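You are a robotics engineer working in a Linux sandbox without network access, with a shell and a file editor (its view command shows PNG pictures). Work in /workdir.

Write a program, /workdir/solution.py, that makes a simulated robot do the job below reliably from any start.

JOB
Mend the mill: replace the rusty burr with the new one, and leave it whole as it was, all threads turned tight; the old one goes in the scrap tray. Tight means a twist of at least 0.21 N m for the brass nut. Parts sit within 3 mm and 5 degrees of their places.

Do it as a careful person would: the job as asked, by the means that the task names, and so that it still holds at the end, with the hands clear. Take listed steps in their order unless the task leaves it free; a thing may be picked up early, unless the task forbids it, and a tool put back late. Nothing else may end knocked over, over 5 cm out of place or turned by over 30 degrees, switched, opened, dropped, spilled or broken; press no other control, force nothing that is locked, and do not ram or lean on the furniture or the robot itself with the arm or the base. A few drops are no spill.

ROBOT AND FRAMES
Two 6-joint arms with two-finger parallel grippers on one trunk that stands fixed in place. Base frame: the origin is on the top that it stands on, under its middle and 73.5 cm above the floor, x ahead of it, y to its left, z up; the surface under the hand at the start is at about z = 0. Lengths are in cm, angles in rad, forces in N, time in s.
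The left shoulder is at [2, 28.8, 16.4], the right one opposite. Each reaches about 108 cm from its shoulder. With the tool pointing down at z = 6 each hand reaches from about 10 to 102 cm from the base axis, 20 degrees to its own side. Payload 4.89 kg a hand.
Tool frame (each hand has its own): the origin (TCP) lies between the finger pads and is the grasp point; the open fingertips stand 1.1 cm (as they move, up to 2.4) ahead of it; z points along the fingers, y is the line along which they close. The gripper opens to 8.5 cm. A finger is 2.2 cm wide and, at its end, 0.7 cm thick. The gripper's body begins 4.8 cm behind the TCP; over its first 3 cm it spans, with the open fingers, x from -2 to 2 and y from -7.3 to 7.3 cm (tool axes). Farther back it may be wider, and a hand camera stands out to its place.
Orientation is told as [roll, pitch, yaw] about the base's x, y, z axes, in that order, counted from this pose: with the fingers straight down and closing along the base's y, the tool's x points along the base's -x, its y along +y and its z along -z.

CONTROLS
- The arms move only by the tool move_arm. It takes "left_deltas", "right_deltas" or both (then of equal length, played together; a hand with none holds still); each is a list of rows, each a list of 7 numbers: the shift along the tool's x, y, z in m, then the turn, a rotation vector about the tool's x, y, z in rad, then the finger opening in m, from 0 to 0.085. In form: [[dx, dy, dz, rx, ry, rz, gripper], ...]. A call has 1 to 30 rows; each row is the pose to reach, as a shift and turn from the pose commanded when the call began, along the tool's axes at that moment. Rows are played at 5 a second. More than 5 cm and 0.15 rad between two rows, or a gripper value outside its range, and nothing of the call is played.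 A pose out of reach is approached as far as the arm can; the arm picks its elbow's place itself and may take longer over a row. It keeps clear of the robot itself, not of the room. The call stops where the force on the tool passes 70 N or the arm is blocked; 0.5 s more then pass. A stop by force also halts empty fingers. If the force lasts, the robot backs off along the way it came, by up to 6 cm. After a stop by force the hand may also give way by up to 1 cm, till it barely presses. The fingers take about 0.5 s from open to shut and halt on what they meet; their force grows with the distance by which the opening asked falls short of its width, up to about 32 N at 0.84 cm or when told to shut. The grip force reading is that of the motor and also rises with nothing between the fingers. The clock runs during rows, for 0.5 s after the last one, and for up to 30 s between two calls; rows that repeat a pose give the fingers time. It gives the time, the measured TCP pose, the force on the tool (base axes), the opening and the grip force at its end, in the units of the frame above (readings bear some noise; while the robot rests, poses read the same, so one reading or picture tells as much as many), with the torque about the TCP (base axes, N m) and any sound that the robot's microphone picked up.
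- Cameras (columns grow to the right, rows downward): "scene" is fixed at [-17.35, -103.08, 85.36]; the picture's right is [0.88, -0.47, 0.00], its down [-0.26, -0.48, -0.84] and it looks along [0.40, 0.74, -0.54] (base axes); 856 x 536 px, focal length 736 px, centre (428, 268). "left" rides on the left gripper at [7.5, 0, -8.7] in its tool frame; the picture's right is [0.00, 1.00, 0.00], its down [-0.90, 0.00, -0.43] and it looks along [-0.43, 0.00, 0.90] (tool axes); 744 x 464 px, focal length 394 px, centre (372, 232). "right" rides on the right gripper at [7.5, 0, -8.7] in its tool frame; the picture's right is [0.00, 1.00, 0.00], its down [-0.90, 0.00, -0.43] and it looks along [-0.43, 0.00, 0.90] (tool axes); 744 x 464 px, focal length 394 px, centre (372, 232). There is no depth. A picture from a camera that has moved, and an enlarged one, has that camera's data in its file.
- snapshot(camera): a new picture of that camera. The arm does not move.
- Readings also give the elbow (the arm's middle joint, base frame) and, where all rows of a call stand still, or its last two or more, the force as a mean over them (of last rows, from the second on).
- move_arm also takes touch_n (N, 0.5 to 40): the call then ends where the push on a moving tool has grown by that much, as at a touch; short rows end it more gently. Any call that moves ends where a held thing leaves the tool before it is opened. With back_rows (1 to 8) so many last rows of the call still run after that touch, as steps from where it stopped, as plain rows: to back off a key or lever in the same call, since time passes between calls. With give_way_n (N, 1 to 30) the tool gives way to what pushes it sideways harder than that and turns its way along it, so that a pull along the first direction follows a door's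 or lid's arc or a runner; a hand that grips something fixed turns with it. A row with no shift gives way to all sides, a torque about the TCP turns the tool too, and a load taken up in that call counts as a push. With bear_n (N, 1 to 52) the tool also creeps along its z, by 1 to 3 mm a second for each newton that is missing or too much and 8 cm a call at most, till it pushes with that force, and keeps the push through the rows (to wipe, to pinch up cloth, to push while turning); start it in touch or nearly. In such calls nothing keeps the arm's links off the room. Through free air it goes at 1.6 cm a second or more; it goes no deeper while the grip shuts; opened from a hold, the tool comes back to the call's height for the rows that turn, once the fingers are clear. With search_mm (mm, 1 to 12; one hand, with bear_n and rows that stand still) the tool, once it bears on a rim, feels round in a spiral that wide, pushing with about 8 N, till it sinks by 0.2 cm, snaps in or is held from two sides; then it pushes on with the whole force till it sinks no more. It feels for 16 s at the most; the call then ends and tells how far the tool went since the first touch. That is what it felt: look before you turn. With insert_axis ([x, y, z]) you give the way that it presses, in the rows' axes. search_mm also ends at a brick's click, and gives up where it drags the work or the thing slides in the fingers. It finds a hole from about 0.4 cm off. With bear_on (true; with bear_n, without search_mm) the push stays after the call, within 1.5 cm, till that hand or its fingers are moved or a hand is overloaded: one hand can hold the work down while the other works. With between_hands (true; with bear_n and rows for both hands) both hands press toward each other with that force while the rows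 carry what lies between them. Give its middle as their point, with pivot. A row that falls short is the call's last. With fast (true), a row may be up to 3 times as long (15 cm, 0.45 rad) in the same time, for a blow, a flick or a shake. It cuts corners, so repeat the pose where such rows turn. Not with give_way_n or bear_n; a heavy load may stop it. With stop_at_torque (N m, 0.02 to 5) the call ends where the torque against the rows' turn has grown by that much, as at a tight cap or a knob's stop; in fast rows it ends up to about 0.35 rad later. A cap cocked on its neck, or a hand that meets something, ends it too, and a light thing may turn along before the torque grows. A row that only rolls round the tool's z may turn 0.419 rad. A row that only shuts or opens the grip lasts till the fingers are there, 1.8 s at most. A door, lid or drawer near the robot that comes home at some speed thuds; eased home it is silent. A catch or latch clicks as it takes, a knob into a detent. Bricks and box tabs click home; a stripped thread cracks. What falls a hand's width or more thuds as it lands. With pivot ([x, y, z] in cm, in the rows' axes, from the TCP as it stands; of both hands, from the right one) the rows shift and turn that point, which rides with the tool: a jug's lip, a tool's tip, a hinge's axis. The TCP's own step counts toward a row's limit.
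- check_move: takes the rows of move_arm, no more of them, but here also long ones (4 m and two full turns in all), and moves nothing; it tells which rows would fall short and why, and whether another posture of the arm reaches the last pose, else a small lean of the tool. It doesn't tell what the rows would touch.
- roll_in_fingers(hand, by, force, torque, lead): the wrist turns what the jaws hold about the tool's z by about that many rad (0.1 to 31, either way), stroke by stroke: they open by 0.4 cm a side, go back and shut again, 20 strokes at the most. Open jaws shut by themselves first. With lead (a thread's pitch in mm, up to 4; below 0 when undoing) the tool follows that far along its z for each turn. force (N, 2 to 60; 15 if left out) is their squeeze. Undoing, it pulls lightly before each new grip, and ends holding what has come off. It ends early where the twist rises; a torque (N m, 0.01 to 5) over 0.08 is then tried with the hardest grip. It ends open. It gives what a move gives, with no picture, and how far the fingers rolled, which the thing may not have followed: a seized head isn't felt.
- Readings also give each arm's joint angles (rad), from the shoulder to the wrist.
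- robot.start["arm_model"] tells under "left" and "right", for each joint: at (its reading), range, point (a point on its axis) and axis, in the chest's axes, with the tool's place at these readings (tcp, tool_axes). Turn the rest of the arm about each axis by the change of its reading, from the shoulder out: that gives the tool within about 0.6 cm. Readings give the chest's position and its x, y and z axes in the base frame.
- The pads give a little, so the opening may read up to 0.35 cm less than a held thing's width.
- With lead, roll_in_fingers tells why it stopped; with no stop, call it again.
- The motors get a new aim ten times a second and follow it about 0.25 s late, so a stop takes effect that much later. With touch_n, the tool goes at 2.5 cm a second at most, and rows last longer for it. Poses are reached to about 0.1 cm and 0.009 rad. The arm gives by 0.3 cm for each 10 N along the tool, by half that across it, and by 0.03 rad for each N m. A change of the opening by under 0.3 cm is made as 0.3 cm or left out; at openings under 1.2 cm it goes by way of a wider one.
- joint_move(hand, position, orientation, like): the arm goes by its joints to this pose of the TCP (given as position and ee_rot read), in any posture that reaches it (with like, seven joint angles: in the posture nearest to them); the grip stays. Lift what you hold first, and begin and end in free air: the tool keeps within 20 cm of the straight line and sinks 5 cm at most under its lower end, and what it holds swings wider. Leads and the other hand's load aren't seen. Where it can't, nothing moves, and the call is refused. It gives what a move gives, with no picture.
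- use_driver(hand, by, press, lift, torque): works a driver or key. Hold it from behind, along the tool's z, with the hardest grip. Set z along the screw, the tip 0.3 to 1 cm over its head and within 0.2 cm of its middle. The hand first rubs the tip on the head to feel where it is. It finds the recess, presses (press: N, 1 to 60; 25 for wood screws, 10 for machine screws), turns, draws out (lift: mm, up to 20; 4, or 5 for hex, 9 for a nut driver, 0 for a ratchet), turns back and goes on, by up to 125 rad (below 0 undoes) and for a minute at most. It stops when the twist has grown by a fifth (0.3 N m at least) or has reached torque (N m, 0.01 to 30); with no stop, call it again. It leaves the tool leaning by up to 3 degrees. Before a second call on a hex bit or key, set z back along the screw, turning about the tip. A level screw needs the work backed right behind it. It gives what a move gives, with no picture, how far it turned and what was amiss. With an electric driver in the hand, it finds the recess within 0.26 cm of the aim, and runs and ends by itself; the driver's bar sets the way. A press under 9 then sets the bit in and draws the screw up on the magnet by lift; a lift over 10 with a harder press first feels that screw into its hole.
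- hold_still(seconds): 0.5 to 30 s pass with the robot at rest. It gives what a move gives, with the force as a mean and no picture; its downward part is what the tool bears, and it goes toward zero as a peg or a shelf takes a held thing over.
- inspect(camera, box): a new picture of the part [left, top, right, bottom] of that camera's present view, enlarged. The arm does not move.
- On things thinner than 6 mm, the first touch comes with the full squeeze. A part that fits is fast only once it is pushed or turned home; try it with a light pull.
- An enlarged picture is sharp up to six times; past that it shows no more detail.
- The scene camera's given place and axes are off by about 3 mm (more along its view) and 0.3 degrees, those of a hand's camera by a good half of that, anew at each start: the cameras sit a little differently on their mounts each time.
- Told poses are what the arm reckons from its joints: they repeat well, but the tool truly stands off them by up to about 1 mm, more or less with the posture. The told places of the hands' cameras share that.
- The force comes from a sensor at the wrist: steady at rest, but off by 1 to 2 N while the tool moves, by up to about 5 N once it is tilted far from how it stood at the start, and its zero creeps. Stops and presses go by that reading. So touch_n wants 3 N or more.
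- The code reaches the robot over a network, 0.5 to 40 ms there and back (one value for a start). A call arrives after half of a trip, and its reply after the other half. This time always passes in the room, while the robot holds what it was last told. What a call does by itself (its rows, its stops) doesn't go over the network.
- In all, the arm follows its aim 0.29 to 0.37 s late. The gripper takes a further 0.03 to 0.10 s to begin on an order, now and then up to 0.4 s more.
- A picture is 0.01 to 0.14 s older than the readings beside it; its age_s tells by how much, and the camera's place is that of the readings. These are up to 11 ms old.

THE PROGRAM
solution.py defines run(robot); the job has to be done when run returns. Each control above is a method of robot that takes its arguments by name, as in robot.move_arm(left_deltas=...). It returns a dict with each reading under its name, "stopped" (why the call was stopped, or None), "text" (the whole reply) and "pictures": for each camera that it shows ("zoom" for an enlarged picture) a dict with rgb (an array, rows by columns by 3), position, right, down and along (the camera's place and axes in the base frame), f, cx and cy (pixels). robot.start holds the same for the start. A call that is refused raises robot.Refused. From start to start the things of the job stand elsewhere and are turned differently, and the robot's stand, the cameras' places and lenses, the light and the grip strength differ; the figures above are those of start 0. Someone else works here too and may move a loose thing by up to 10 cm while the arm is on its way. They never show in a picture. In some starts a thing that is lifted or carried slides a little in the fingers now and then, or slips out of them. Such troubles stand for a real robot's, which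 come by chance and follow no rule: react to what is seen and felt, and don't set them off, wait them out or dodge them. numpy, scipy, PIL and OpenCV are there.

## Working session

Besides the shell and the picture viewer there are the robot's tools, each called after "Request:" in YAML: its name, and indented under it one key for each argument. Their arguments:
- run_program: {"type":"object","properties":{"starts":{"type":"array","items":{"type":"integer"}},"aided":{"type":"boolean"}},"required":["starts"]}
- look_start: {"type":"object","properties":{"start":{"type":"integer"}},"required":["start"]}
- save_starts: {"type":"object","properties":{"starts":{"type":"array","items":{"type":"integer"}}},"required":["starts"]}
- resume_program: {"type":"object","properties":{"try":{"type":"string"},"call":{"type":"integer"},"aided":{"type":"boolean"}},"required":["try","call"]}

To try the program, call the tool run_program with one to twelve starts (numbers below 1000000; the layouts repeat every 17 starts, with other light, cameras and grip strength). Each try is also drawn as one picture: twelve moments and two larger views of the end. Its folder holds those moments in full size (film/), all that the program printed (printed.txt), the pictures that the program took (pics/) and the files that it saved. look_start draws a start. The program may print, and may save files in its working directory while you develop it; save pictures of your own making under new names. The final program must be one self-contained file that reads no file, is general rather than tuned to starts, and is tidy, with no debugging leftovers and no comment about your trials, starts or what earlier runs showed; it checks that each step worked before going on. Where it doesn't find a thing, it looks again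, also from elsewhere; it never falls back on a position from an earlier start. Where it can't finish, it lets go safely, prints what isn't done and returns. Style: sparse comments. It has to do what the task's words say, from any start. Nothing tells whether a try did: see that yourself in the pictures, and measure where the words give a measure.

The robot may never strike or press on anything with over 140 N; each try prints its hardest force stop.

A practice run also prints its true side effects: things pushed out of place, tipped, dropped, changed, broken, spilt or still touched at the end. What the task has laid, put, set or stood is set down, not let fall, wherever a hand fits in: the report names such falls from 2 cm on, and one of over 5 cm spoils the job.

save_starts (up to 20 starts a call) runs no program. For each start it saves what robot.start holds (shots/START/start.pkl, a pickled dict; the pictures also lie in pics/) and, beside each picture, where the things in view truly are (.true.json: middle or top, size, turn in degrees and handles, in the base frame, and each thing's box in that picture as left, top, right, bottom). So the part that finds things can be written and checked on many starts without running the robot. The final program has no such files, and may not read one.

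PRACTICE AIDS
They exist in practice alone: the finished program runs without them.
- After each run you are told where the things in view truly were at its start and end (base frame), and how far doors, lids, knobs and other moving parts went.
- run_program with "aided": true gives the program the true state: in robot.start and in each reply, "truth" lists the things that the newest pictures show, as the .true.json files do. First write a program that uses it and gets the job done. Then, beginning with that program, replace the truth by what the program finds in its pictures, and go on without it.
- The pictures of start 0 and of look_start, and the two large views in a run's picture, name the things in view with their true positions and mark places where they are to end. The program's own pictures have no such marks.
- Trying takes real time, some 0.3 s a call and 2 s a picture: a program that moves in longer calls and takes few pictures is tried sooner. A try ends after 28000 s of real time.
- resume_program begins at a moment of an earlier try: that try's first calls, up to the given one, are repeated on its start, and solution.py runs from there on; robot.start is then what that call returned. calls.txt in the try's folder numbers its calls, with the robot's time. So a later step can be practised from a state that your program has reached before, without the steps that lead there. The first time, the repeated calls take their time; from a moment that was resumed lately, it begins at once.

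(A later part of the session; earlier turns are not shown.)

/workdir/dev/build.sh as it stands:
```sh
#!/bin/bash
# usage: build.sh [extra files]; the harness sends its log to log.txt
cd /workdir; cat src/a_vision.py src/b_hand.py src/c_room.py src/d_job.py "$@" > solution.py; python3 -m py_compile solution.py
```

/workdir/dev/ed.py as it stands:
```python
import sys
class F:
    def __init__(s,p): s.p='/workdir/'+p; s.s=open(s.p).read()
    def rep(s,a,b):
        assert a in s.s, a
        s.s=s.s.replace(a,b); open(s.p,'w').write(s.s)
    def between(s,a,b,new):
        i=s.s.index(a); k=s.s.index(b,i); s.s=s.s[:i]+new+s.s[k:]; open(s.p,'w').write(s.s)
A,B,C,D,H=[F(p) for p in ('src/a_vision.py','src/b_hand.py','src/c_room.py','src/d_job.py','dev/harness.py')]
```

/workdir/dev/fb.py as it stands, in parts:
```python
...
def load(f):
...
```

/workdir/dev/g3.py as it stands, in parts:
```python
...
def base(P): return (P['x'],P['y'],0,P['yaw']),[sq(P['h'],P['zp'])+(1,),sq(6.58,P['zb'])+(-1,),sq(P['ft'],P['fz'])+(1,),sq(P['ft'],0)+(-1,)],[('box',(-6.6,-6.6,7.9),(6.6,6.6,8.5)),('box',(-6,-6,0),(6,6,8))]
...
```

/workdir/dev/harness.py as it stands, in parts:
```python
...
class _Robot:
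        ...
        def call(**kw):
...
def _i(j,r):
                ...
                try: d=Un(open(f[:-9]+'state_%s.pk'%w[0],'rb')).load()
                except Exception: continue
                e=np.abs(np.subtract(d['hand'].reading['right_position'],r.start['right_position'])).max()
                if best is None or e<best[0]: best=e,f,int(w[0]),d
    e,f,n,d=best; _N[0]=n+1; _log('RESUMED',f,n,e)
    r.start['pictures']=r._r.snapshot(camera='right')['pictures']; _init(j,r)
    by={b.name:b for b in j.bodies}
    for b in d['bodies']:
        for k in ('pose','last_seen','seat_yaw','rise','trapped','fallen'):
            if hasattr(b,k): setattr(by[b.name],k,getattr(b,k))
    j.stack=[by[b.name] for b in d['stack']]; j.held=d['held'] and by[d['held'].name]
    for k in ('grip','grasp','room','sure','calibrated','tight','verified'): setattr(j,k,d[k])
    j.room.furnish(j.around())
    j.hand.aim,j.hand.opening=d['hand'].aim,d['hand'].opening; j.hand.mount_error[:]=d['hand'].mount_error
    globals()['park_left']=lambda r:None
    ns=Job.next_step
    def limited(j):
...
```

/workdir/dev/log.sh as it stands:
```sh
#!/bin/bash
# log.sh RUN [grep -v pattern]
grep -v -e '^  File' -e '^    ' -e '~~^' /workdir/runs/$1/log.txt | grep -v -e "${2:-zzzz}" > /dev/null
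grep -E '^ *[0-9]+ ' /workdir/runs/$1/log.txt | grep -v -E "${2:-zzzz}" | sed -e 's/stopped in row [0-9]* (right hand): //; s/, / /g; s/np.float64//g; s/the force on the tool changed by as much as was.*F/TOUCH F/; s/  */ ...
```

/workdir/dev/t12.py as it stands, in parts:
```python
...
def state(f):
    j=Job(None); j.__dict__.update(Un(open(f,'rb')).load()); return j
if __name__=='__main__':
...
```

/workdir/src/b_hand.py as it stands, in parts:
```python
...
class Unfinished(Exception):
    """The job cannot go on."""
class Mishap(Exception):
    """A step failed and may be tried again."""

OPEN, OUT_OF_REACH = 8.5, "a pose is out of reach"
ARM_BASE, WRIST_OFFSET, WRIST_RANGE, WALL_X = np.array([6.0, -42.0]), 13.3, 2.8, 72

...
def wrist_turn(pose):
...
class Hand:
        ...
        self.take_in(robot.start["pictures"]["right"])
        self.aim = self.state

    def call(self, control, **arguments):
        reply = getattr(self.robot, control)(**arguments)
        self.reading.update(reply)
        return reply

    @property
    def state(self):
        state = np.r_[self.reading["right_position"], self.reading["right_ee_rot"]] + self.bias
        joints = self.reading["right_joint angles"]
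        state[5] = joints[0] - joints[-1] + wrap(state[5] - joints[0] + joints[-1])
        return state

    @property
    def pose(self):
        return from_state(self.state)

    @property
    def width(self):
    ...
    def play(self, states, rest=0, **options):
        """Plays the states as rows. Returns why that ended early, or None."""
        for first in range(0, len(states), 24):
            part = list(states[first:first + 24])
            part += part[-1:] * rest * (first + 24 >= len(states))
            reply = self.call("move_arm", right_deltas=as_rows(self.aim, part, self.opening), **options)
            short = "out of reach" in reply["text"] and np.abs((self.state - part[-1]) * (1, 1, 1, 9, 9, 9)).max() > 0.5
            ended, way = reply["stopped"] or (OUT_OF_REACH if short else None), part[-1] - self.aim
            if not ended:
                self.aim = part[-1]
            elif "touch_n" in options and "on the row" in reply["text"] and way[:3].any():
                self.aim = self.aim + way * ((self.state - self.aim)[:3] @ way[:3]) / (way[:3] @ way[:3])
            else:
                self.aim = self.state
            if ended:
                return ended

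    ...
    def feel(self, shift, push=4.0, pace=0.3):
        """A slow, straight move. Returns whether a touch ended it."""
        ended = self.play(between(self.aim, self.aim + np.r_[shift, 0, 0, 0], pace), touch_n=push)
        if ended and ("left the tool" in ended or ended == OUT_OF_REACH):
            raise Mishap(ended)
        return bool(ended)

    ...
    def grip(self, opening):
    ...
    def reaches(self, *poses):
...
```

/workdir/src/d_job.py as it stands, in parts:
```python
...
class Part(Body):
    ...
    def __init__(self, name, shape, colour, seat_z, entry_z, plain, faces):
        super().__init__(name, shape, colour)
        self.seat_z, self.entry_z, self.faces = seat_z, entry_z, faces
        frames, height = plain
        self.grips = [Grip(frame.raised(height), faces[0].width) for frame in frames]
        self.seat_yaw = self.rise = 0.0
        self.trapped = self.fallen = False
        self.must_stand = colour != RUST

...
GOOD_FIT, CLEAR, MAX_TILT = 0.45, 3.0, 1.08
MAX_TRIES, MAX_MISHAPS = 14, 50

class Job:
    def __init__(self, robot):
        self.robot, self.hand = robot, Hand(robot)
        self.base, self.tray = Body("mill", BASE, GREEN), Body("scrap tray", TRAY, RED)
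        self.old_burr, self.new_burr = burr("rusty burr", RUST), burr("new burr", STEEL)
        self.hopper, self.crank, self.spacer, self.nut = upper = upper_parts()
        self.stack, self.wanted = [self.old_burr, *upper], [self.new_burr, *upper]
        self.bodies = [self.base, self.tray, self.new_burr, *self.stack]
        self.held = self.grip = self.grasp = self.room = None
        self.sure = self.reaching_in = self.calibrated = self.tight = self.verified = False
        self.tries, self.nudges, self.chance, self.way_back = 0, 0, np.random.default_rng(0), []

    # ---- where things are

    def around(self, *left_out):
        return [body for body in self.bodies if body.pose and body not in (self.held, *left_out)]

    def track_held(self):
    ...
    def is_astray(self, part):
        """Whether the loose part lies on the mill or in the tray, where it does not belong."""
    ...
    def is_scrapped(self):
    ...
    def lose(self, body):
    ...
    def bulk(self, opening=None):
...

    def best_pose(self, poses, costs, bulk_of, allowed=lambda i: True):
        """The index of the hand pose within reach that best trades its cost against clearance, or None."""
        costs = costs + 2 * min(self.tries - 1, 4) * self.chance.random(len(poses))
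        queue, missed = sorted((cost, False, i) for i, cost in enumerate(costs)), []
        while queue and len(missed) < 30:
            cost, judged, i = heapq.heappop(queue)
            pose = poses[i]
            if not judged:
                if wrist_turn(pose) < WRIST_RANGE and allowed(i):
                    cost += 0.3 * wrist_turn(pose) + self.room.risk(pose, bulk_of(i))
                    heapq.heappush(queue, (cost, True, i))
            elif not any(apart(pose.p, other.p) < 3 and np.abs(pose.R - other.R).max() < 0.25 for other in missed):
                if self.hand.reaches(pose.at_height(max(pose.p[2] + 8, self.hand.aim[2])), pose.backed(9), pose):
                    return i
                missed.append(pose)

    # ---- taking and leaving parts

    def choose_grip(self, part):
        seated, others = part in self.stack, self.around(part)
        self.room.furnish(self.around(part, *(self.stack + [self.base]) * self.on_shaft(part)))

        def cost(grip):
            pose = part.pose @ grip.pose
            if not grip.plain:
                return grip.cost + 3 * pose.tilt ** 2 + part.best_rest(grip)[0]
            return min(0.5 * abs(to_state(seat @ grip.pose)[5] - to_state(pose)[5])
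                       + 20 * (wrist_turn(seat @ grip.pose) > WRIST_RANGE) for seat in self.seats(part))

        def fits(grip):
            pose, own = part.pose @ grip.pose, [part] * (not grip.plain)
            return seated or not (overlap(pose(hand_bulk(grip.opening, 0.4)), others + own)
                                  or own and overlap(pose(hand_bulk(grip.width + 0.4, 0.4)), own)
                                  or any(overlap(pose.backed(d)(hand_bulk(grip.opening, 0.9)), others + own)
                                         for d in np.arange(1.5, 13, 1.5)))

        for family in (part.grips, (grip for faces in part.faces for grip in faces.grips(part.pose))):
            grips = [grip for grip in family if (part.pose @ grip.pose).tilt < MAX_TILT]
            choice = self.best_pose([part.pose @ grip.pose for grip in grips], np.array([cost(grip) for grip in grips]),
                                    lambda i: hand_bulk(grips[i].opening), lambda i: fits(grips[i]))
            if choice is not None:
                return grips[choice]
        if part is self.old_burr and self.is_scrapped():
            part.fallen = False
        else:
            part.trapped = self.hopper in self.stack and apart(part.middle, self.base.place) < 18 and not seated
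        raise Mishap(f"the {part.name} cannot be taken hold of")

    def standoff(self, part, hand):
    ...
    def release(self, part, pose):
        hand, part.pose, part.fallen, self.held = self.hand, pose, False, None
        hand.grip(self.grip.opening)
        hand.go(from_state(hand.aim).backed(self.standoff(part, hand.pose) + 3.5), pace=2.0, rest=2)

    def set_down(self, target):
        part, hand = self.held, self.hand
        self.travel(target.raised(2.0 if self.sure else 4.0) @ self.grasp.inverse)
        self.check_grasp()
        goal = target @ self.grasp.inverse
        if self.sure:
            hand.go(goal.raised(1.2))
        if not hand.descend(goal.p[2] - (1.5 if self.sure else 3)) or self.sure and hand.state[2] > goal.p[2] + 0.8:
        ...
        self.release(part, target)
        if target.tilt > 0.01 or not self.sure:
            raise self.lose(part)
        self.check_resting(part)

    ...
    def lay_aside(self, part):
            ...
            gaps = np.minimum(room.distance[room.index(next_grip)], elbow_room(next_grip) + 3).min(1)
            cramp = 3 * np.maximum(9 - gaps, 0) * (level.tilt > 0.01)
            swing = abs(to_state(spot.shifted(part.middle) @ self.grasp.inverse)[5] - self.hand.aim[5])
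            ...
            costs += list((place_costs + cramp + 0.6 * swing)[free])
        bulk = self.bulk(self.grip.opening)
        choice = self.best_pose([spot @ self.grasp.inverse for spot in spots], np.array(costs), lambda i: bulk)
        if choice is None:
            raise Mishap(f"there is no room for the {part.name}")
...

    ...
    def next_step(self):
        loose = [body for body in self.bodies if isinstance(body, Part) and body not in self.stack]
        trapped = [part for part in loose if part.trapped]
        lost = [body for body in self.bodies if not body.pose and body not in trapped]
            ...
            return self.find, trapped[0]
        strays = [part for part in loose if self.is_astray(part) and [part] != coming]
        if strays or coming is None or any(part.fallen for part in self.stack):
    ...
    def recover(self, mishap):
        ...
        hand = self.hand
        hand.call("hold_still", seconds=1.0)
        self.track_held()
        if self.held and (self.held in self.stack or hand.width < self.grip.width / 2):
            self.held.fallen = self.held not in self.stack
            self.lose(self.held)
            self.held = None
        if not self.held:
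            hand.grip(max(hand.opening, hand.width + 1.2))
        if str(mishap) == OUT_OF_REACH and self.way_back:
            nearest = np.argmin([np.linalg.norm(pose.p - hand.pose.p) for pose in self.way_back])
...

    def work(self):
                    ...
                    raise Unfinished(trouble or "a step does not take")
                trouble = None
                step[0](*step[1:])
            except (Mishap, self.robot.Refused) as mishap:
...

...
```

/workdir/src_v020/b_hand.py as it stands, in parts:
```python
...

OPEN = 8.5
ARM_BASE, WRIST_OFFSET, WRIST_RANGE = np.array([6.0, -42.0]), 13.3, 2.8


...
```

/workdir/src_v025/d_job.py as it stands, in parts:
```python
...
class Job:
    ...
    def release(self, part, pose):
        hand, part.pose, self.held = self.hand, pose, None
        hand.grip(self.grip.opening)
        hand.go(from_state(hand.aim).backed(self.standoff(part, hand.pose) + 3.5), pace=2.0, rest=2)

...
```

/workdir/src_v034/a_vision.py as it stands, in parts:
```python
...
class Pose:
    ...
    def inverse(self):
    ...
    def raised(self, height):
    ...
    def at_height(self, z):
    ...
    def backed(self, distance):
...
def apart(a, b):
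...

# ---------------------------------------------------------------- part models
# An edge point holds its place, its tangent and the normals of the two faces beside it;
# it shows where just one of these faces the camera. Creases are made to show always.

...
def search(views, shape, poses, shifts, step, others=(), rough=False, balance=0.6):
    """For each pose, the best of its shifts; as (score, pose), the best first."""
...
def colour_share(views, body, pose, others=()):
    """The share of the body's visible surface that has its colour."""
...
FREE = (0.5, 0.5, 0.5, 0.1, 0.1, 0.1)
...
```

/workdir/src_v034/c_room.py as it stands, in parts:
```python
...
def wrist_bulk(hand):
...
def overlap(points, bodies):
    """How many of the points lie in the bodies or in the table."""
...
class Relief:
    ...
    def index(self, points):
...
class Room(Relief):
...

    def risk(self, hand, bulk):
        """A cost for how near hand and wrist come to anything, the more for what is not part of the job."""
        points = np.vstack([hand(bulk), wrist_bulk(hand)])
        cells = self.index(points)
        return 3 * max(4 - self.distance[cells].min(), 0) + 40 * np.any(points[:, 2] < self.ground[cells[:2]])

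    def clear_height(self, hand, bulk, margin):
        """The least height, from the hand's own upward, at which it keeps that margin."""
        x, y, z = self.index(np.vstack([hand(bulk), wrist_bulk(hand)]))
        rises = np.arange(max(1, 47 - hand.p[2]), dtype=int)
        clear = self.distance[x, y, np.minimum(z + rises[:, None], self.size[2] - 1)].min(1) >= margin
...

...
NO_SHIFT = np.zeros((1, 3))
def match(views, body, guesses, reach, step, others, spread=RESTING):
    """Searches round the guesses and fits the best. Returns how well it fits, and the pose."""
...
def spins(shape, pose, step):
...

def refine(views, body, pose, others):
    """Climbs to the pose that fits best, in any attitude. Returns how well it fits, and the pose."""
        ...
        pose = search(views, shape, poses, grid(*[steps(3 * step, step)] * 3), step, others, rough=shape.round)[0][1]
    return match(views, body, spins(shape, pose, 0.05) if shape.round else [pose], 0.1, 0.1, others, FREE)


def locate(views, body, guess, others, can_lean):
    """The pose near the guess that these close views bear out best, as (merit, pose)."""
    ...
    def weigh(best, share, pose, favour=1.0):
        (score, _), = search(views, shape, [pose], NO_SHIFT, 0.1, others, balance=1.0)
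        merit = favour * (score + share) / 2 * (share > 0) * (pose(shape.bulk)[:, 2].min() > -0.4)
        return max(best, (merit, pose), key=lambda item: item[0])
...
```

View /workdir/runs/035_start85/film/09_717s.png

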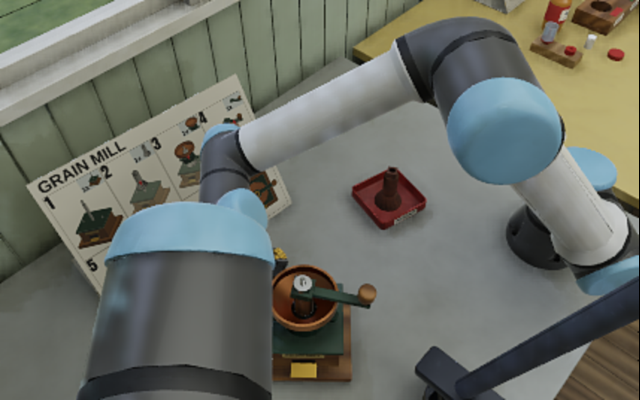

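```bash
cd /workdir; dev/log.sh 035_start78 'align' 330 | awk '$1>=336 && $1<=346' | cut -c1-330; echo; dev/log.sh 035_start77 'align' 400 | awk '$1>=368 && $1<=397' | sed -e 's/.*(row [0-9]*: //; s/;.*//' | sort | uniq -c; dev/log.sh 035_start85 'zzz' 150 | awk '$1>=238 && $1<=323' | grep -v -E 'align|TOUCH' | tail -12
cat > dev/t22.py <<'E'
exec(open('dev/fb.py').read())
j,b,V,d=load('runs/%s.pkl'%sys.argv[1]); o=j.around(b)
sh,p=refine(V,b,Pose(*d['guess']),o); print(sh,p.p,np.degrees(p.tilt),p(b.shape.bulk)[:,2].min(),colour_share(V,b,p,o),search(V,b.shape,[p],NO_SHIFT,.1,o,balance=1.)[0][0])
print(locate(V,b,Pose(*d['guess']),o,True)[0])
E
python3 dev/t22.py 035_start81/close_160
```

```text
 336 check 6 : row 3 4 5 6 (row 3: joint 3 at its end (1 is at the shoulder); short by 0.9 cm and 0.244 rad; another posture of the arm reaches the last pose)
 337 check 5 : row 2 3 4 5 (row 2: joint 3 at its end (1 is at the shoulder); short by 1.8 cm and 0.454 rad; no clear posture reaches the last pose from here; it does with the tool tu
 338 check 8 : row 5 (row 5: joint 3 at its end (1 is at the shoulder); short by 0.2 cm and 0.087 rad; another posture of the arm reaches the last pose)
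 339 check 6 : row 3 4 5 (row 3: joint 3 at its end (1 is at the shoulder); short by 0.3 cm and 0.07 rad; another posture of the arm reaches the last pose)
 340 check 8 : row 5 6 7 (row 5: joint 3 at its end (1 is at the shoulder); short by 0.6 cm and 0.524 rad; another posture of the arm reaches the last pose)
 341 spare grip [-1.74 0.00 6.12] w 2.98 tilt in part 60 world 44 rest 3.2 t0 z0.0
 343 stop: ['right hand out of reach approached as far as the arm can: row 18 (row 18: joint 3 at its end (1 is at the shoulder); short by 0.3 cm and 0.087 rad)'] [51.21 17.36 32.18] F [-1.4 0.7 -1.0] w 4.21
 343 !! travel Mishap a pose is out of reach
 343 == recover t=632 try 2
 346 stop: ['right hand out of reach approached as far as the arm can: row 1 (row 1: joint 3 at its end (1 is at the shoulder); short by 0.3 cm and 0.07 rad)'] [51.15 17.21 32.17] F [-0.9 1.0 -1.4] w 5.41
 346 !! recover Mishap a pose is out of reach
 346 == recover t=636 try 2

      1  397 !! choose_grip Mishap the hopper cannot be taken hold of
      1  397 == recover t=617 try 2
     30 the arm would meet the other arm
 250 == take hopper t=414 
 253 hopper q0.87 [48.48 -27.57 0.01] y-136.1 t0.0 TRUE [48.4 -27.6] y-136.0 t0 z0.0 #33
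 256 grip w 0.56 F [ 0.6 -0.3 0.3]
 258 hopper q0.88 [48.44 -27.68 2.91] y-136.0 t0.8 grasp [-0.05 5.28 -8.47] rpy[0.8 -0.3 -179.7] TRUE [48.4 -27.6] y-136.0 t1 z2.8 #34
 261 mill q0.61 [26.74 7.06 -0.00] y-137.8 t0.0 TRUE [26.7 7.1] y-138.0 t0 z0.0 #35
 262 hopper q0.83 [26.99 6.92 22.82] y-139.7 t2.1 grasp [-0.00 5.03 -9.33] rpy[2.7 0.2 178.3] TRUE [26.8 7.0] y-133.0 t2 z22.6 #36
 315 !! mount Mishap the hopper does not go home
 315 == recover t=510 
 317 == lay_aside hopper t=517 try 2
 320 hopper q0.39 [52.62 -34.13 1.26] y-142.7 t4.7 grasp [0.35 4.61 -10.23] rpy[3.9 4.7 177.8] TRUE [52.3 -34.3] y-129.0 t6 z0.9 #37
 323 !! set_down Mishap the hopper is not where it was
 323 == recover t=530 try 2
0.9359190556492412 [36.47992951  3.92097778  1.5234699 ] 23.226492235876314 -0.67741429754073 1.0 0.8539808701695027
0.24432020677276095
```

```bash
cd /workdir; cat > /tmp/e.py <<'E'
exec(open('dev/ed.py').read())
C.between("    def risk(self, hand, bulk):","    def clear_height(",'''    def risk(self, hand, bulk):
        """A cost for how near hand and wrist come to anything; endless where more than the fingers meet a body."""
        points = np.vstack([hand(bulk), wrist_bulk(hand)])
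        cells, z = self.index(points), points[:, 2]
        ground, heights = self.ground[cells[:2]], self.heights[cells[:2]]
        if np.any((heights > ground) & (z < heights + 0.5) & (hand.inverse(points)[:, 2] > 4.7)):
            return np.inf
        return 3 * max(4 - self.distance[cells].min(), 0) + 60 * np.any(z < ground)

''')
C.rep("""    return match(views, body, spins(shape, pose, 0.05) if shape.round else [pose], 0.1, 0.1, others, FREE)
""","""    poses = [spun for spun in spins(shape, pose, 0.05) if shape.round and is_above_table(shape, spun)]
    return match(views, body, poses or [pose], 0.1, 0.1, others, FREE)
""")
C.rep("(share > 0) * (pose(shape.bulk)[:, 2].min() > -0.4)","(share > 0) * is_above_table(shape, pose, 0.45)")
C.rep("def refine(views",'''def is_above_table(shape, pose, slack=0.25):
    return pose(shape.bulk)[:, 2].min() > -slack


def refine(views''')
D.between("    def best_pose(","    # ---- taking and leaving",'''    def best_pose(self, poses, costs, bulk_of, allowed=lambda i: True):
        """The index of the hand pose within reach that best trades its cost against clearance, or None."""
        costs = costs + 2 * min(self.tries - 1, 4) * self.chance.random(len(poses))
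        queue, missed = sorted((cost, False, i) for i, cost in enumerate(costs)), []
        while queue and len(missed) < 80:
            cost, judged, i = heapq.heappop(queue)
            pose = poses[i]
            if not judged:
                cost += 0.3 * wrist_turn(pose) + self.room.risk(pose, bulk_of(i)) + 70 * resembles(pose, self.thwarted, 7)
                if wrist_turn(pose) < WRIST_RANGE and cost < np.inf and allowed(i):
                    heapq.heappush(queue, (cost, True, i))
            elif not resembles(pose, missed, 3):
                if self.hand.reaches(pose.at_height(max(pose.p[2] + 8, self.hand.aim[2])), pose.backed(9), pose):
                    self.chosen = [pose]
                    return i
                missed.append(pose)

''')
A.rep("""

# ---------------------------------------------------------------- part models""","""

def resembles(pose, poses, distance):
    return any(apart(pose.p, other.p) < distance and np.abs(pose.R - other.R).max() < 0.25 for other in poses)


# ---------------------------------------------------------------- part models""")
D.rep("""        self.tries, self.nudges, self.chance, self.way_back = 0, 0, np.random.default_rng(0), []
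""","""        self.tries = self.nudges = self.knocks = 0
        self.chance, self.way_back, self.chosen, self.thwarted = np.random.default_rng(0), [], [], []
""")
D.rep("""        if part is self.old_burr and self.is_scrapped():
            part.fallen = False
        else:
            part.trapped = self.hopper in self.stack and apart(part.middle, self.base.place) < 18 and not seated
        raise Mishap(f"the {part.name} cannot be taken hold of")
""","""        self.make_room(part)
        raise Mishap(f"the {part.name} cannot be taken hold of")

    def make_room(self, part):
        \"\"\"Notes what has to be moved before the part can be taken: its loose neighbours, else the mill's parts.\"\"\"
        neighbours = [other for other in self.loose if other.pose and other is not part and not other.in_way
                      and apart(other.middle, part.middle) < other.shape.extent + part.shape.extent + 4
                      and not (other is self.old_burr and self.is_scrapped())]
        if part is self.old_burr and self.is_scrapped():
            part.fallen = False
        elif neighbours:
            part.in_way, neighbours[0].in_way = False, True
        elif part not in self.stack:
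            part.trapped = self.hopper in self.stack and apart(part.middle, self.base.place) < 18
""")
D.rep("self.trapped = self.fallen = False","self.trapped = self.fallen = self.in_way = False")
D.rep("hand, part.pose, part.fallen, self.held = self.hand, pose, False, None\n","hand, part.pose, self.held = self.hand, pose, None\n        part.fallen = part.in_way = False\n")
D.rep("""        loose = [body for body in self.bodies if isinstance(body, Part) and body not in self.stack]
        trapped = [part for part in loose if part.trapped]""","""        trapped = [part for part in self.loose if part.trapped]""")
D.rep("strays = [part for part in loose if self.is_astray(part) and [part] != coming]","strays = [part for part in self.loose if (part.in_way or self.is_astray(part)) and [part] != coming]")
D.rep("""    def around(self, *left_out):""","""    @property
    def loose(self):
        return [body for body in self.bodies if isinstance(body, Part) and body not in self.stack]

    def around(self, *left_out):""")
D.rep("""        if target.tilt > 0.01 or not self.sure:
            raise self.lose(part)""","""        if target.tilt > 0.01 or not self.sure or part is self.hopper and not self.grip.plain:
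            raise self.lose(part)""")
D.rep("""        bulk = self.bulk(self.grip.opening)
        choice = self.best_pose([spot @ self.grasp.inverse for spot in spots], np.array(costs), lambda i: bulk)
""","""        poses, bulk = [spot @ self.grasp.inverse for spot in spots], self.bulk(self.grip.opening)
        choice = self.best_pose(poses, np.array(costs), lambda i: bulk,
                                lambda i: not overlap(poses[i].raised(0.5)(bulk), self.around()))
""")
D.rep("""        hand.call("hold_still", seconds=1.0)
        self.track_held()
""","""        hand.call("hold_still", seconds=1.0)
        self.track_held()
        knocked = "passed its limit" in str(mishap) or "blocked" in str(mishap)
        if knocked or str(mishap) == OUT_OF_REACH:
            self.thwarted += self.chosen
        self.knocks += knocked
        if self.knocks > MAX_KNOCKS:
            raise Unfinished("the arm keeps meeting something")
""")
D.rep("MAX_TRIES, MAX_MISHAPS = 14, 50","MAX_TRIES, MAX_MISHAPS, MAX_KNOCKS = 14, 50, 3")
D.rep("""                trouble = None
                step[0]""","""                trouble, self.chosen = None, []
                step[0]""")
H.rep("'trapped','fallen'):","'trapped','fallen','in_way'):")
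E
python3 /tmp/e.py; dev/build.sh dev/harness.py; cat dev/fb.py; grep -h -o "stop: [a-z ]*" runs/0[23]*/log.txt | sort | uniq -c; python3 dev/t22.py 035_start81/close_160
```

```text
import pickle,json,time,sys,glob
exec(open('/workdir/solution.py').read().split('# ================= dev')[0])
H=open('/workdir/dev/harness.py').read(); exec(H[H.index('def overlay'):H.index('_TRUE={}')])
Hand.__init__=lambda h,r:None
def load(f):
    d=pickle.load(open(f,'rb')); j=Job(None); P=lambda p:p and Pose(*p)
    by={b.name:b for b in j.bodies}
    for n,p in d['bodies'].items():
        if n in by: by[n].pose=P(p)
    for n,y in d['seat_yaw'].items():
        if n in by: by[n].seat_yaw=y
    j.stack=[by[n] for n in d['stack']]; b=by[d['name']]; b.last_seen=P(d['last']); b.pose=None
    V=[View(v,Pose(v['p'],v['R']),v['w'],v['err']) for v in d['views']]
    return j,b,V,d
    130 stop:  
   1468 stop: stopped in row 
0.8940809968847352 [36.4773611   3.92047352  1.52259879] 23.214348014906385 -0.2211170502291575 1.0 0.7876504992216873
0.8408657480532112
```

```bash
cd /workdir; cat > /tmp/e.py <<'E'
exec(open('dev/ed.py').read())
B.rep('''OPEN, OUT_OF_REACH = 8.5, "a pose is out of reach"
''','''OPEN = 8.5
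OUT_OF_REACH, SLIPPED, CONTACT = "a pose is out of reach", "the held thing left the tool", "the arm met something"
''')
B.rep('''            ended, way = reply["stopped"] or (OUT_OF_REACH if short else None), part[-1] - self.aim
''','''            ended, way = OUT_OF_REACH if short else None, part[-1] - self.aim
            if reply["stopped"]:
                ended = SLIPPED if "left the tool" in reply["stopped"] else CONTACT
''')
B.rep('''if ended and ("left the tool" in ended or ended == OUT_OF_REACH):''','''if ended in (SLIPPED, OUT_OF_REACH):''')
D.rep('''        knocked = "passed its limit" in str(mishap) or "blocked" in str(mishap)
        if knocked or str(mishap) == OUT_OF_REACH:
            self.thwarted += self.chosen
        self.knocks += knocked
''','''        if str(mishap) in (CONTACT, OUT_OF_REACH):
            self.thwarted += self.chosen
        self.knocks += str(mishap) == CONTACT
''')
E
python3 /tmp/e.py; dev/build.sh dev/harness.py
cat > /tmp/fix.py <<'E'
s=open('/workdir/dev/t12.py').read()
s=s.replace("load()); return j","load())\n    for b in j.bodies: b.__dict__.setdefault('in_way',False)\n    return j")
open('/workdir/dev/t12.py','w').write(s)
E
python3 /tmp/fix.py; python3 dev/t21.py 035_start85/state_419 2 | sed -n 2,3p; for n in 034_start63/state_{278,318,430,77,94,111,130} 033_start48/state_338; do python3 dev/t20.py $n 2>&1| head -2; done; ls runs/035_start84/state_* | tail -22 | tr '\n' ' '
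```

```text
spot [ 28.  -10.    2.2] [-1.   -0.07  0.  ] hand [29.8 -9.9  3.1] [0.72 0.08 0.69] risk 6.0
[[ 43.   -8.5  12.3]
spot [ 22.  -16.    1.9] [-0.49  0.87  0.  ]
next False [ 9.1 -1.6  4.2] 3.2448000000000006 [ 24.7 -12.    3.7]
spot [ 18.  -10.    1.9] [0.25 0.97 0.  ]
next False [ 9.1 -1.8  3.9] 3.2448000000000006 [22.6 -9.2  3.8]
spot [ 24. -20.   2.] [0. 0. 1.]
next True [4.2 0.  2.5] 0.0 [ 23.6 -20.3   2.5]
spot [20.  -2.   0.8] [0. 0. 1.]
next True [0.  0.  2.5] 0.0 [20.  -2.   2.5]
spot [24.   8.   0.4] [0. 0. 1.]
next True [0.  0.  2.5] 0.0 [24.   8.   2.5]
spot [ 24. -12.   2.] [0. 0. 1.]
next True [4.2 0.  2.5] 0.0 [ 23.6 -11.6   2.5]
spot [ 32.  -26.    3.7] [0. 0. 1.]
next True [0.  5.3 8.3] 0.0 [ 37.3 -25.5   8.3]
spot [24.  -6.   1.9] [0.71 0.7  0.  ]
next False [ 9.8 -0.6  3.7] 1.8252000000000002 [28.8 -8.3  2.6]
runs/035_start84/state_140.pk runs/035_start84/state_158.pk runs/035_start84/state_178.pk runs/035_start84/state_181.pk runs/035_start84/state_184.pk runs/035_start84/state_186.pk runs/035_start84/state_188.pk runs/035_start84/state_19.pk runs/035_start84/state_190.pk runs/035_start84/state_192.pk runs/035_start84/state_194.pk runs/035_start84/state_196.pk runs/035_start84/state_198.pk runs/035_start84/state_200.pk runs/035_start84/state_202.pk runs/035_start84/state_204.pk runs/035_start84/state_206.pk runs/035_start84/state_208.pk runs/035_start84/state_7.pk runs/035_start84/state_80.pk runs/035_start84/state_88.pk runs/035_start84/state_97.pk 
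```

```bash
cd /workdir; cat > /tmp/e.py <<'E'
exec(open('dev/ed.py').read())
D.rep("cramp = 3 * np.maximum(9 - gaps, 0)","cramp = 1.5 * np.maximum(9 - gaps, 0)")
E
python3 /tmp/e.py; dev/build.sh dev/harness.py; cp -r src src_v036
```

```text
(no output)
```

Request:
run_program:
  starts: [77,78,80,81,84,85,87,88,89,90,91,92]
  aided: true

```text
start 77: the program ran to its end; ended at 650 s after 449 calls; force stops 0; side effects: none; picture: runs/036_start77/film.png
truly, at the start (base frame, cm): mill base middle [27.2, 0.5, 10.3], turned -93.0 degrees; new burr middle [34.7, -22.8, 4.9], turned -56.0 degrees; mill hopper middle [27.3, 0.5, 12.2], turned -93.0 degrees; mill crank middle [27.0, -4.3, 18.9], turned -93.0 degrees; spacer middle [27.3, 0.5, 18.8], turned -93.0 degrees; brass nut middle [27.3, 0.5, 20.1], turned -93.0 degrees; rusty burr middle [27.3, 0.5, 13.4], turned -93.0 degrees; mill scrap top [50.7, -1.3, 0.4], turned -151.0 degrees; leaflet middle [71.8, 0.5, 13.3], turned -91.0 degrees; scrap tray middle [50.7, -1.3, 1.4], turned -151.0 degrees
truly, at the end (base frame, cm): mill base middle [27.2, 0.5, 10.3], turned -93.0 degrees; new burr middle [27.3, 0.5, 13.4], turned -94.0 degrees; mill hopper middle [17.8, 28.0, 3.7], turned 149.0 degrees; spacer middle [49.9, 16.0, 0.5], turned -92.0 degrees; brass nut middle [42.2, 13.9, 0.9], turned -145.0 degrees; rusty burr middle [50.8, -1.3, 5.3], turned -106.0 degrees; mill scrap top [50.7, -1.3, 0.4], turned -151.0 degrees; scrap tray middle [50.7, -1.3, 1.4], turned -151.0 degrees
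Not done, as a pose is out of reach: the hopper is not fitted; the crank is not fitted; the spacer is not fitted; the brass nut is not fitted; the nut is not tightened on the new burr

start 78: the program ran to its end; ended at 973 s after 586 calls; force stops 0; side effects: none; picture: runs/036_start78/film.png
truly, at the start (base frame, cm): mill base middle [20.5, 11.2, 10.3], turned -149.0 degrees; new burr middle [44.8, 2.0, 4.9], turned 57.0 degrees; mill hopper middle [20.5, 11.2, 12.2], turned -149.0 degrees; mill crank middle [16.4, 8.7, 18.9], turned -149.0 degrees; spacer middle [20.5, 11.2, 18.8], turned -149.0 degrees; brass nut middle [20.5, 11.2, 20.1], turned -149.0 degrees; rusty burr middle [20.5, 11.2, 13.4], turned -149.0 degrees; mill scrap top [37.8, -20.1, 0.4], turned -156.0 degrees; leaflet middle [62.7, 19.9, 13.3], turned -90.0 degrees; scrap tray middle [37.8, -20.1, 1.4], turned -156.0 degrees
truly, at the end (base frame, cm): mill base middle [20.5, 11.2, 10.3], turned -149.0 degrees; new burr middle [20.6, 11.2, 13.4], turned 30.0 degrees; mill hopper middle [20.6, 11.2, 12.2], turned -149.0 degrees; mill crank middle [16.4, 8.9, 18.9], turned -150.0 degrees; spacer middle [20.6, 11.2, 18.8], turned -138.0 degrees; brass nut middle [20.5, 11.2, 20.1], turned 151.0 degrees; rusty burr middle [38.6, -20.3, 2.6], turned 78.0 degrees; mill scrap top [37.8, -20.1, 0.4], turned -156.0 degrees

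start 80: the program ran to its end; ended at 536 s after 232 calls; force stops 0; side effects: none; picture: runs/036_start80/film.png
truly, at the start (base frame, cm): mill base middle [38.3, -1.7, 10.3], turned -85.0 degrees; new burr middle [39.0, 21.0, 4.9], turned -50.0 degrees; mill hopper middle [38.4, -1.7, 12.2], turned -85.0 degrees; mill crank middle [38.8, -6.4, 18.9], turned -85.0 degrees; spacer middle [38.4, -1.7, 18.8], turned -85.0 degrees; brass nut middle [38.4, -1.7, 20.1], turned -85.0 degrees; rusty burr middle [38.4, -1.7, 13.4], turned -85.0 degrees; mill scrap top [49.8, -23.3, 0.4], turned -52.0 degrees; leaflet middle [63.8, 12.8, 13.3], turned -94.0 degrees; scrap tray middle [49.8, -23.3, 1.4], turned -52.0 degrees
truly, at the end (base frame, cm): mill base middle [38.3, -1.7, 10.3], turned -85.0 degrees; new burr middle [39.0, 21.0, 4.9], turned -50.0 degrees; mill hopper middle [38.4, -1.7, 12.2], turned -85.0 degrees; mill crank middle [12.1, -28.4, 2.1], turned 7.0 degrees; spacer middle [20.0, 7.9, 0.5], turned -93.0 degrees; brass nut middle [20.0, -2.1, 0.9], turned -169.0 degrees; rusty burr middle [38.4, -1.7, 13.4], turned -85.0 degrees; mill scrap top [49.8, -23.3, 0.4], turned -52.0 degrees; scrap tray middle [49.8, -23.3, 1.4], turned -52.0 degrees; leaflet middle [63.8, 12.8, 13.3], turned -94.0 degrees
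Not done, as the crank cannot be found: the new burr is not fitted; the crank is not fitted; the spacer is not fitted; the brass nut is not fitted; the rusty burr is not in the tray; the nut is not tightened on the new burr

start 81: the program ran to its end; ended at 938 s after 559 calls; force stops 0; side effects: mill burr old was dropped, not set down; picture: runs/036_start81/film.png
truly, at the start (base frame, cm): mill base middle [36.7, 14.4, 10.3], turned -25.0 degrees; new burr middle [20.6, -4.8, 4.9], turned -133.0 degrees; mill hopper middle [36.7, 14.5, 12.2], turned -25.0 degrees; mill crank middle [41.0, 12.4, 18.9], turned -25.0 degrees; spacer middle [36.7, 14.5, 18.8], turned -25.0 degrees; brass nut middle [36.7, 14.5, 20.1], turned -25.0 degrees; rusty burr middle [36.7, 14.5, 13.4], turned -25.0 degrees; mill scrap top [34.8, -7.2, 0.4], turned 180.0 degrees; leaflet middle [66.1, 3.4, 13.3], turned -84.0 degrees; scrap tray middle [34.8, -7.2, 1.4], turned 180.0 degrees
truly, at the end (base frame, cm): mill base middle [36.7, 14.4, 10.3], turned -25.0 degrees; new burr middle [36.7, 14.5, 13.4], turned -115.0 degrees; mill hopper middle [36.7, 14.5, 12.2], turned 155.0 degrees; mill crank middle [41.0, 12.5, 18.9], turned -26.0 degrees; spacer middle [36.7, 14.5, 18.8], turned 2.0 degrees; brass nut middle [36.7, 14.5, 20.1], turned -22.0 degrees; rusty burr middle [34.0, -7.4, 2.5], turned -170.0 degrees; mill scrap top [34.6, -8.2, 0.4], turned 178.0 degrees; scrap tray middle [34.6, -8.2, 1.4], turned 178.0 degrees; leaflet middle [66.1, 3.4, 13.3], turned -84.0 degrees

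start 84: the program ran to its end; ended at 1590 s after 964 calls; force stops 0; side effects: none; picture: runs/036_start84/film.png
truly, at the start (base frame, cm): mill base middle [33.2, 8.7, 10.3], turned -112.0 degrees; new burr middle [38.2, -11.6, 4.9], turned -48.0 degrees; mill hopper middle [33.2, 8.7, 12.2], turned -112.0 degrees; mill crank middle [31.4, 4.2, 18.9], turned -112.0 degrees; spacer middle [33.2, 8.7, 18.8], turned -112.0 degrees; brass nut middle [33.2, 8.7, 20.1], turned -112.0 degrees; rusty burr middle [33.2, 8.7, 13.4], turned -112.0 degrees; mill scrap top [18.1, -12.7, 0.4], turned 67.0 degrees; leaflet middle [67.4, -3.8, 13.3], turned -80.0 degrees
truly, at the end (base frame, cm): mill base middle [33.2, 8.7, 10.3], turned -112.0 degrees; new burr middle [33.2, 8.7, 13.4], turned -23.0 degrees; mill hopper middle [35.4, -26.3, 3.7], turned -86.0 degrees; mill crank middle [51.0, -31.6, 2.1], turned -106.0 degrees; spacer middle [38.9, -20.2, 0.5], turned -136.0 degrees; brass nut middle [46.1, -2.0, 0.9], turned 59.0 degrees; rusty burr middle [18.1, -12.7, 5.3], turned -159.0 degrees; mill scrap top [18.1, -12.7, 0.4], turned 67.0 degrees; scrap tray middle [18.1, -12.7, 1.4], turned 67.0 degrees
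Not done, as a step does not take: the hopper is not fitted; the crank is not fitted; the spacer is not fitted; the brass nut is not fitted; the nut is not tightened on the new burr

start 85: the program ran to its end; ended at 656 s after 329 calls; force stops 0; side effects: none; picture: runs/036_start85/film.png
truly, at the start (base frame, cm): mill base middle [26.7, 7.1, 10.3], turned -138.0 degrees; new burr middle [41.5, -14.7, 4.9], turned 68.0 degrees; mill hopper middle [26.7, 7.1, 12.2], turned -138.0 degrees; mill crank middle [23.1, 3.9, 18.9], turned -138.0 degrees; spacer middle [26.7, 7.1, 18.8], turned -138.0 degrees; brass nut middle [26.7, 7.1, 20.1], turned -138.0 degrees; rusty burr middle [26.7, 7.1, 13.4], turned -138.0 degrees; mill scrap top [35.6, -28.1, 0.4], turned -105.0 degrees; leaflet middle [61.5, 6.7, 13.3], turned -94.0 degrees; scrap tray middle [35.6, -28.1, 1.4], turned -105.0 degrees
truly, at the end (base frame, cm): mill base middle [26.7, 7.1, 10.3], turned -138.0 degrees; new burr middle [51.0, -26.9, 3.8], turned 39.0 degrees; mill hopper middle [51.6, -27.6, 4.7], turned -129.0 degrees; mill crank middle [38.0, 22.0, 2.1], turned -90.0 degrees; spacer middle [32.1, -13.7, 0.5], turned -164.0 degrees; brass nut middle [16.0, -13.4, 0.9], turned -165.0 degrees; rusty burr middle [35.6, -28.1, 5.3], turned 120.0 degrees; mill scrap top [35.6, -28.1, 0.4], turned -105.0 degrees; scrap tray middle [35.6, -28.1, 1.4], turned -105.0 degrees
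Not done, as the new burr cannot be found: the new burr is not fitted; the hopper is not fitted; the crank is not fitted; the spacer is not fitted; the brass nut is not fitted; the nut is not tightened on the new burr

start 87: the program ran to its end; ended at 24 s after 9 calls; force stops 0; side effects: none; picture: runs/036_start87/film.png
truly, at the start (base frame, cm): mill base middle [26.5, 6.7, 10.3], turned -91.0 degrees; new burr middle [44.4, -12.2, 4.9], turned 110.0 degrees; mill hopper middle [26.5, 6.7, 12.2], turned -91.0 degrees; mill crank middle [26.4, 1.9, 18.9], turned -91.0 degrees; spacer middle [26.5, 6.7, 18.8], turned -91.0 degrees; brass nut middle [26.5, 6.7, 20.1], turned -91.0 degrees; rusty burr middle [26.5, 6.7, 13.4], turned -91.0 degrees; mill scrap top [46.6, -33.0, 0.4], turned -105.0 degrees; leaflet middle [68.5, 2.4, 13.3], turned -92.0 degrees; scrap tray middle [46.6, -33.0, 1.4], turned -105.0 degrees
truly, at the end (base frame, cm): mill base middle [26.5, 6.7, 10.3], turned -91.0 degrees; new burr middle [44.4, -12.2, 4.9], turned 110.0 degrees; mill hopper middle [26.5, 6.7, 12.2], turned -91.0 degrees; mill crank middle [26.4, 1.9, 18.9], turned -91.0 degrees; spacer middle [26.5, 6.7, 18.8], turned -91.0 degrees; brass nut middle [26.5, 6.7, 20.1], turned -91.0 degrees; rusty burr middle [26.5, 6.7, 13.4], turned -91.0 degrees; mill scrap top [46.6, -33.0, 0.4], turned -105.0 degrees

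start 88: the program ran to its end; ended at 828 s after 494 calls; force stops 0; side effects: none; picture: runs/036_start88/film.png
truly, at the start (base frame, cm): mill base middle [38.5, 16.4, 10.3], turned -66.0 degrees; new burr middle [23.2, -0.8, 4.9], turned -173.0 degrees; mill hopper middle [38.5, 16.4, 12.2], turned -66.0 degrees; mill crank middle [40.5, 12.0, 18.9], turned -66.0 degrees; spacer middle [38.5, 16.4, 18.8], turned -66.0 degrees; brass nut middle [38.5, 16.4, 20.1], turned -66.0 degrees; rusty burr middle [38.5, 16.4, 13.4], turned -66.0 degrees; mill scrap top [42.6, -13.1, 0.4], turned -89.0 degrees; leaflet middle [65.8, 8.1, 13.3], turned -92.0 degrees
truly, at the end (base frame, cm): mill base middle [38.5, 16.4, 10.3], turned -66.0 degrees; new burr middle [38.5, 16.3, 13.4], turned -156.0 degrees; mill hopper middle [38.5, 16.3, 12.2], turned -66.0 degrees; mill crank middle [40.4, 12.0, 18.9], turned -67.0 degrees; spacer middle [38.6, 16.4, 18.8], turned -66.0 degrees; brass nut middle [38.5, 16.4, 20.1], turned 5.0 degrees; rusty burr middle [42.7, -13.1, 5.3], turned -44.0 degrees; mill scrap top [42.6, -13.1, 0.4], turned -89.0 degrees; leaflet middle [65.8, 8.1, 13.3], turned -92.0 degrees; scrap tray middle [42.6, -13.1, 1.4], turned -89.0 degrees

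start 89: the program ran to its end; ended at 885 s after 520 calls; force stops 1, the hardest at 70 N; side effects: none; picture: runs/036_start89/film.png
truly, at the start (base frame, cm): mill base middle [25.5, 11.5, 10.3], turned -79.0 degrees; new burr middle [25.1, -5.4, 4.9], turned 25.0 degrees; mill hopper middle [25.6, 11.5, 12.2], turned -79.0 degrees; mill crank middle [26.5, 6.8, 18.9], turned -79.0 degrees; spacer middle [25.6, 11.5, 18.8], turned -79.0 degrees; brass nut middle [25.6, 11.5, 20.1], turned -79.0 degrees; rusty burr middle [25.6, 11.5, 13.4], turned -79.0 degrees; mill scrap top [25.9, -23.6, 0.4], turned 18.0 degrees; leaflet middle [55.7, -1.5, 13.3], turned -72.0 degrees; scrap tray middle [25.9, -23.6, 1.4], turned 18.0 degrees
truly, at the end (base frame, cm): mill base middle [25.5, 11.5, 10.3], turned -79.0 degrees; new burr middle [25.5, 11.5, 13.4], turned 10.0 degrees; mill hopper middle [25.5, 11.5, 12.2], turned -79.0 degrees; mill crank middle [26.3, 6.8, 18.9], turned -81.0 degrees; spacer middle [25.6, 11.5, 18.8], turned -84.0 degrees; brass nut middle [25.6, 11.5, 20.1], turned 176.0 degrees; rusty burr middle [25.6, -23.8, 5.3], turned -117.0 degrees; mill scrap top [25.9, -23.6, 0.4], turned 18.0 degrees; leaflet middle [55.7, -1.5, 13.3], turned -72.0 degrees

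start 90: the program ran to its end; ended at 831 s after 538 calls; force stops 0; side effects: none; picture: runs/036_start90/film.png
truly, at the start (base frame, cm): mill base middle [24.8, 7.6, 10.3], turned -143.0 degrees; new burr middle [46.9, 7.1, 4.9], turned 46.0 degrees; mill hopper middle [24.8, 7.6, 12.2], turned -143.0 degrees; mill crank middle [21.0, 4.7, 18.9], turned -143.0 degrees; spacer middle [24.8, 7.6, 18.8], turned -143.0 degrees; brass nut middle [24.8, 7.6, 20.1], turned -143.0 degrees; rusty burr middle [24.8, 7.6, 13.4], turned -143.0 degrees; mill scrap top [36.1, -24.2, 0.4], turned -77.0 degrees; leaflet middle [64.1, 4.8, 13.3], turned -94.0 degrees; scrap tray middle [36.1, -24.2, 1.4], turned -77.0 degrees
truly, at the end (base frame, cm): mill base middle [24.7, 7.6, 10.3], turned -143.0 degrees; new burr middle [24.7, 7.6, 13.4], turned 37.0 degrees; mill hopper middle [24.7, 7.6, 12.2], turned -143.0 degrees; mill crank middle [20.9, 4.8, 18.9], turned -143.0 degrees; spacer middle [24.8, 7.6, 18.8], turned -112.0 degrees; brass nut middle [24.8, 7.6, 20.1], turned 131.0 degrees; rusty burr middle [36.1, -24.2, 5.3], turned -122.0 degrees; mill scrap top [36.1, -24.2, 0.4], turned -77.0 degrees

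start 91: the program ran to its end; ended at 1023 s after 719 calls; force stops 0; side effects: none; picture: runs/036_start91/film.png
truly, at the start (base frame, cm): mill base middle [43.6, 1.7, 10.3], turned -125.0 degrees; new burr middle [24.3, -11.9, 4.9], turned -120.0 degrees; mill hopper middle [43.6, 1.7, 12.2], turned -125.0 degrees; mill crank middle [40.8, -2.2, 18.9], turned -125.0 degrees; spacer middle [43.6, 1.7, 18.8], turned -125.0 degrees; brass nut middle [43.6, 1.7, 20.1], turned -125.0 degrees; rusty burr middle [43.6, 1.7, 13.4], turned -125.0 degrees; mill scrap top [45.9, -26.6, 0.4], turned -79.0 degrees; scrap tray middle [45.9, -26.6, 1.4], turned -79.0 degrees; leaflet middle [69.7, 2.4, 13.3], turned -85.0 degrees
truly, at the end (base frame, cm): mill base middle [43.6, 1.7, 10.3], turned -125.0 degrees; new burr middle [43.7, 1.6, 13.4], turned -125.0 degrees; mill hopper middle [43.6, 1.6, 12.2], turned -125.0 degrees; mill crank middle [40.9, -2.3, 18.9], turned -126.0 degrees; spacer middle [43.7, 1.7, 18.8], turned -126.0 degrees; brass nut middle [43.6, 1.7, 20.1], turned -76.0 degrees; rusty burr middle [45.9, -26.6, 5.3], turned -124.0 degrees; mill scrap top [45.9, -26.6, 0.4], turned -79.0 degrees; scrap tray middle [45.9, -26.6, 1.4], turned -79.0 degrees; leaflet middle [69.7, 2.4, 13.3], turned -85.0 degrees

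start 92: the program ran to its end; ended at 1570 s after 966 calls; force stops 1, the hardest at 78 N; side effects: none; picture: runs/036_start92/film.png
truly, at the start (base frame, cm): mill base middle [26.5, 14.9, 10.3], turned -90.0 degrees; new burr middle [28.3, -8.3, 4.9], turned -170.0 degrees; mill hopper middle [26.5, 14.9, 12.2], turned -90.0 degrees; mill crank middle [26.5, 10.1, 18.9], turned -90.0 degrees; spacer middle [26.5, 14.9, 18.8], turned -90.0 degrees; brass nut middle [26.5, 14.9, 20.1], turned -90.0 degrees; rusty burr middle [26.5, 14.9, 13.4], turned -90.0 degrees; mill scrap top [42.2, -23.0, 0.4], turned -62.0 degrees; leaflet middle [54.6, 16.8, 13.3], turned -84.0 degrees; scrap tray middle [42.2, -23.0, 1.4], turned -62.0 degrees
truly, at the end (base frame, cm): mill base middle [26.5, 14.9, 10.3], turned -90.0 degrees; new burr middle [26.6, 14.8, 13.4], turned -1.0 degrees; mill hopper middle [26.6, 14.8, 12.2], turned 90.0 degrees; mill crank middle [26.4, 10.0, 18.9], turned -92.0 degrees; spacer middle [26.6, 14.9, 18.8], turned 16.0 degrees; brass nut middle [26.5, 14.9, 20.1], turned 157.0 degrees; rusty burr middle [42.5, -22.6, 2.6], turned -6.0 degrees; leaflet middle [54.6, 16.8, 13.3], turned -84.0 degrees
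```

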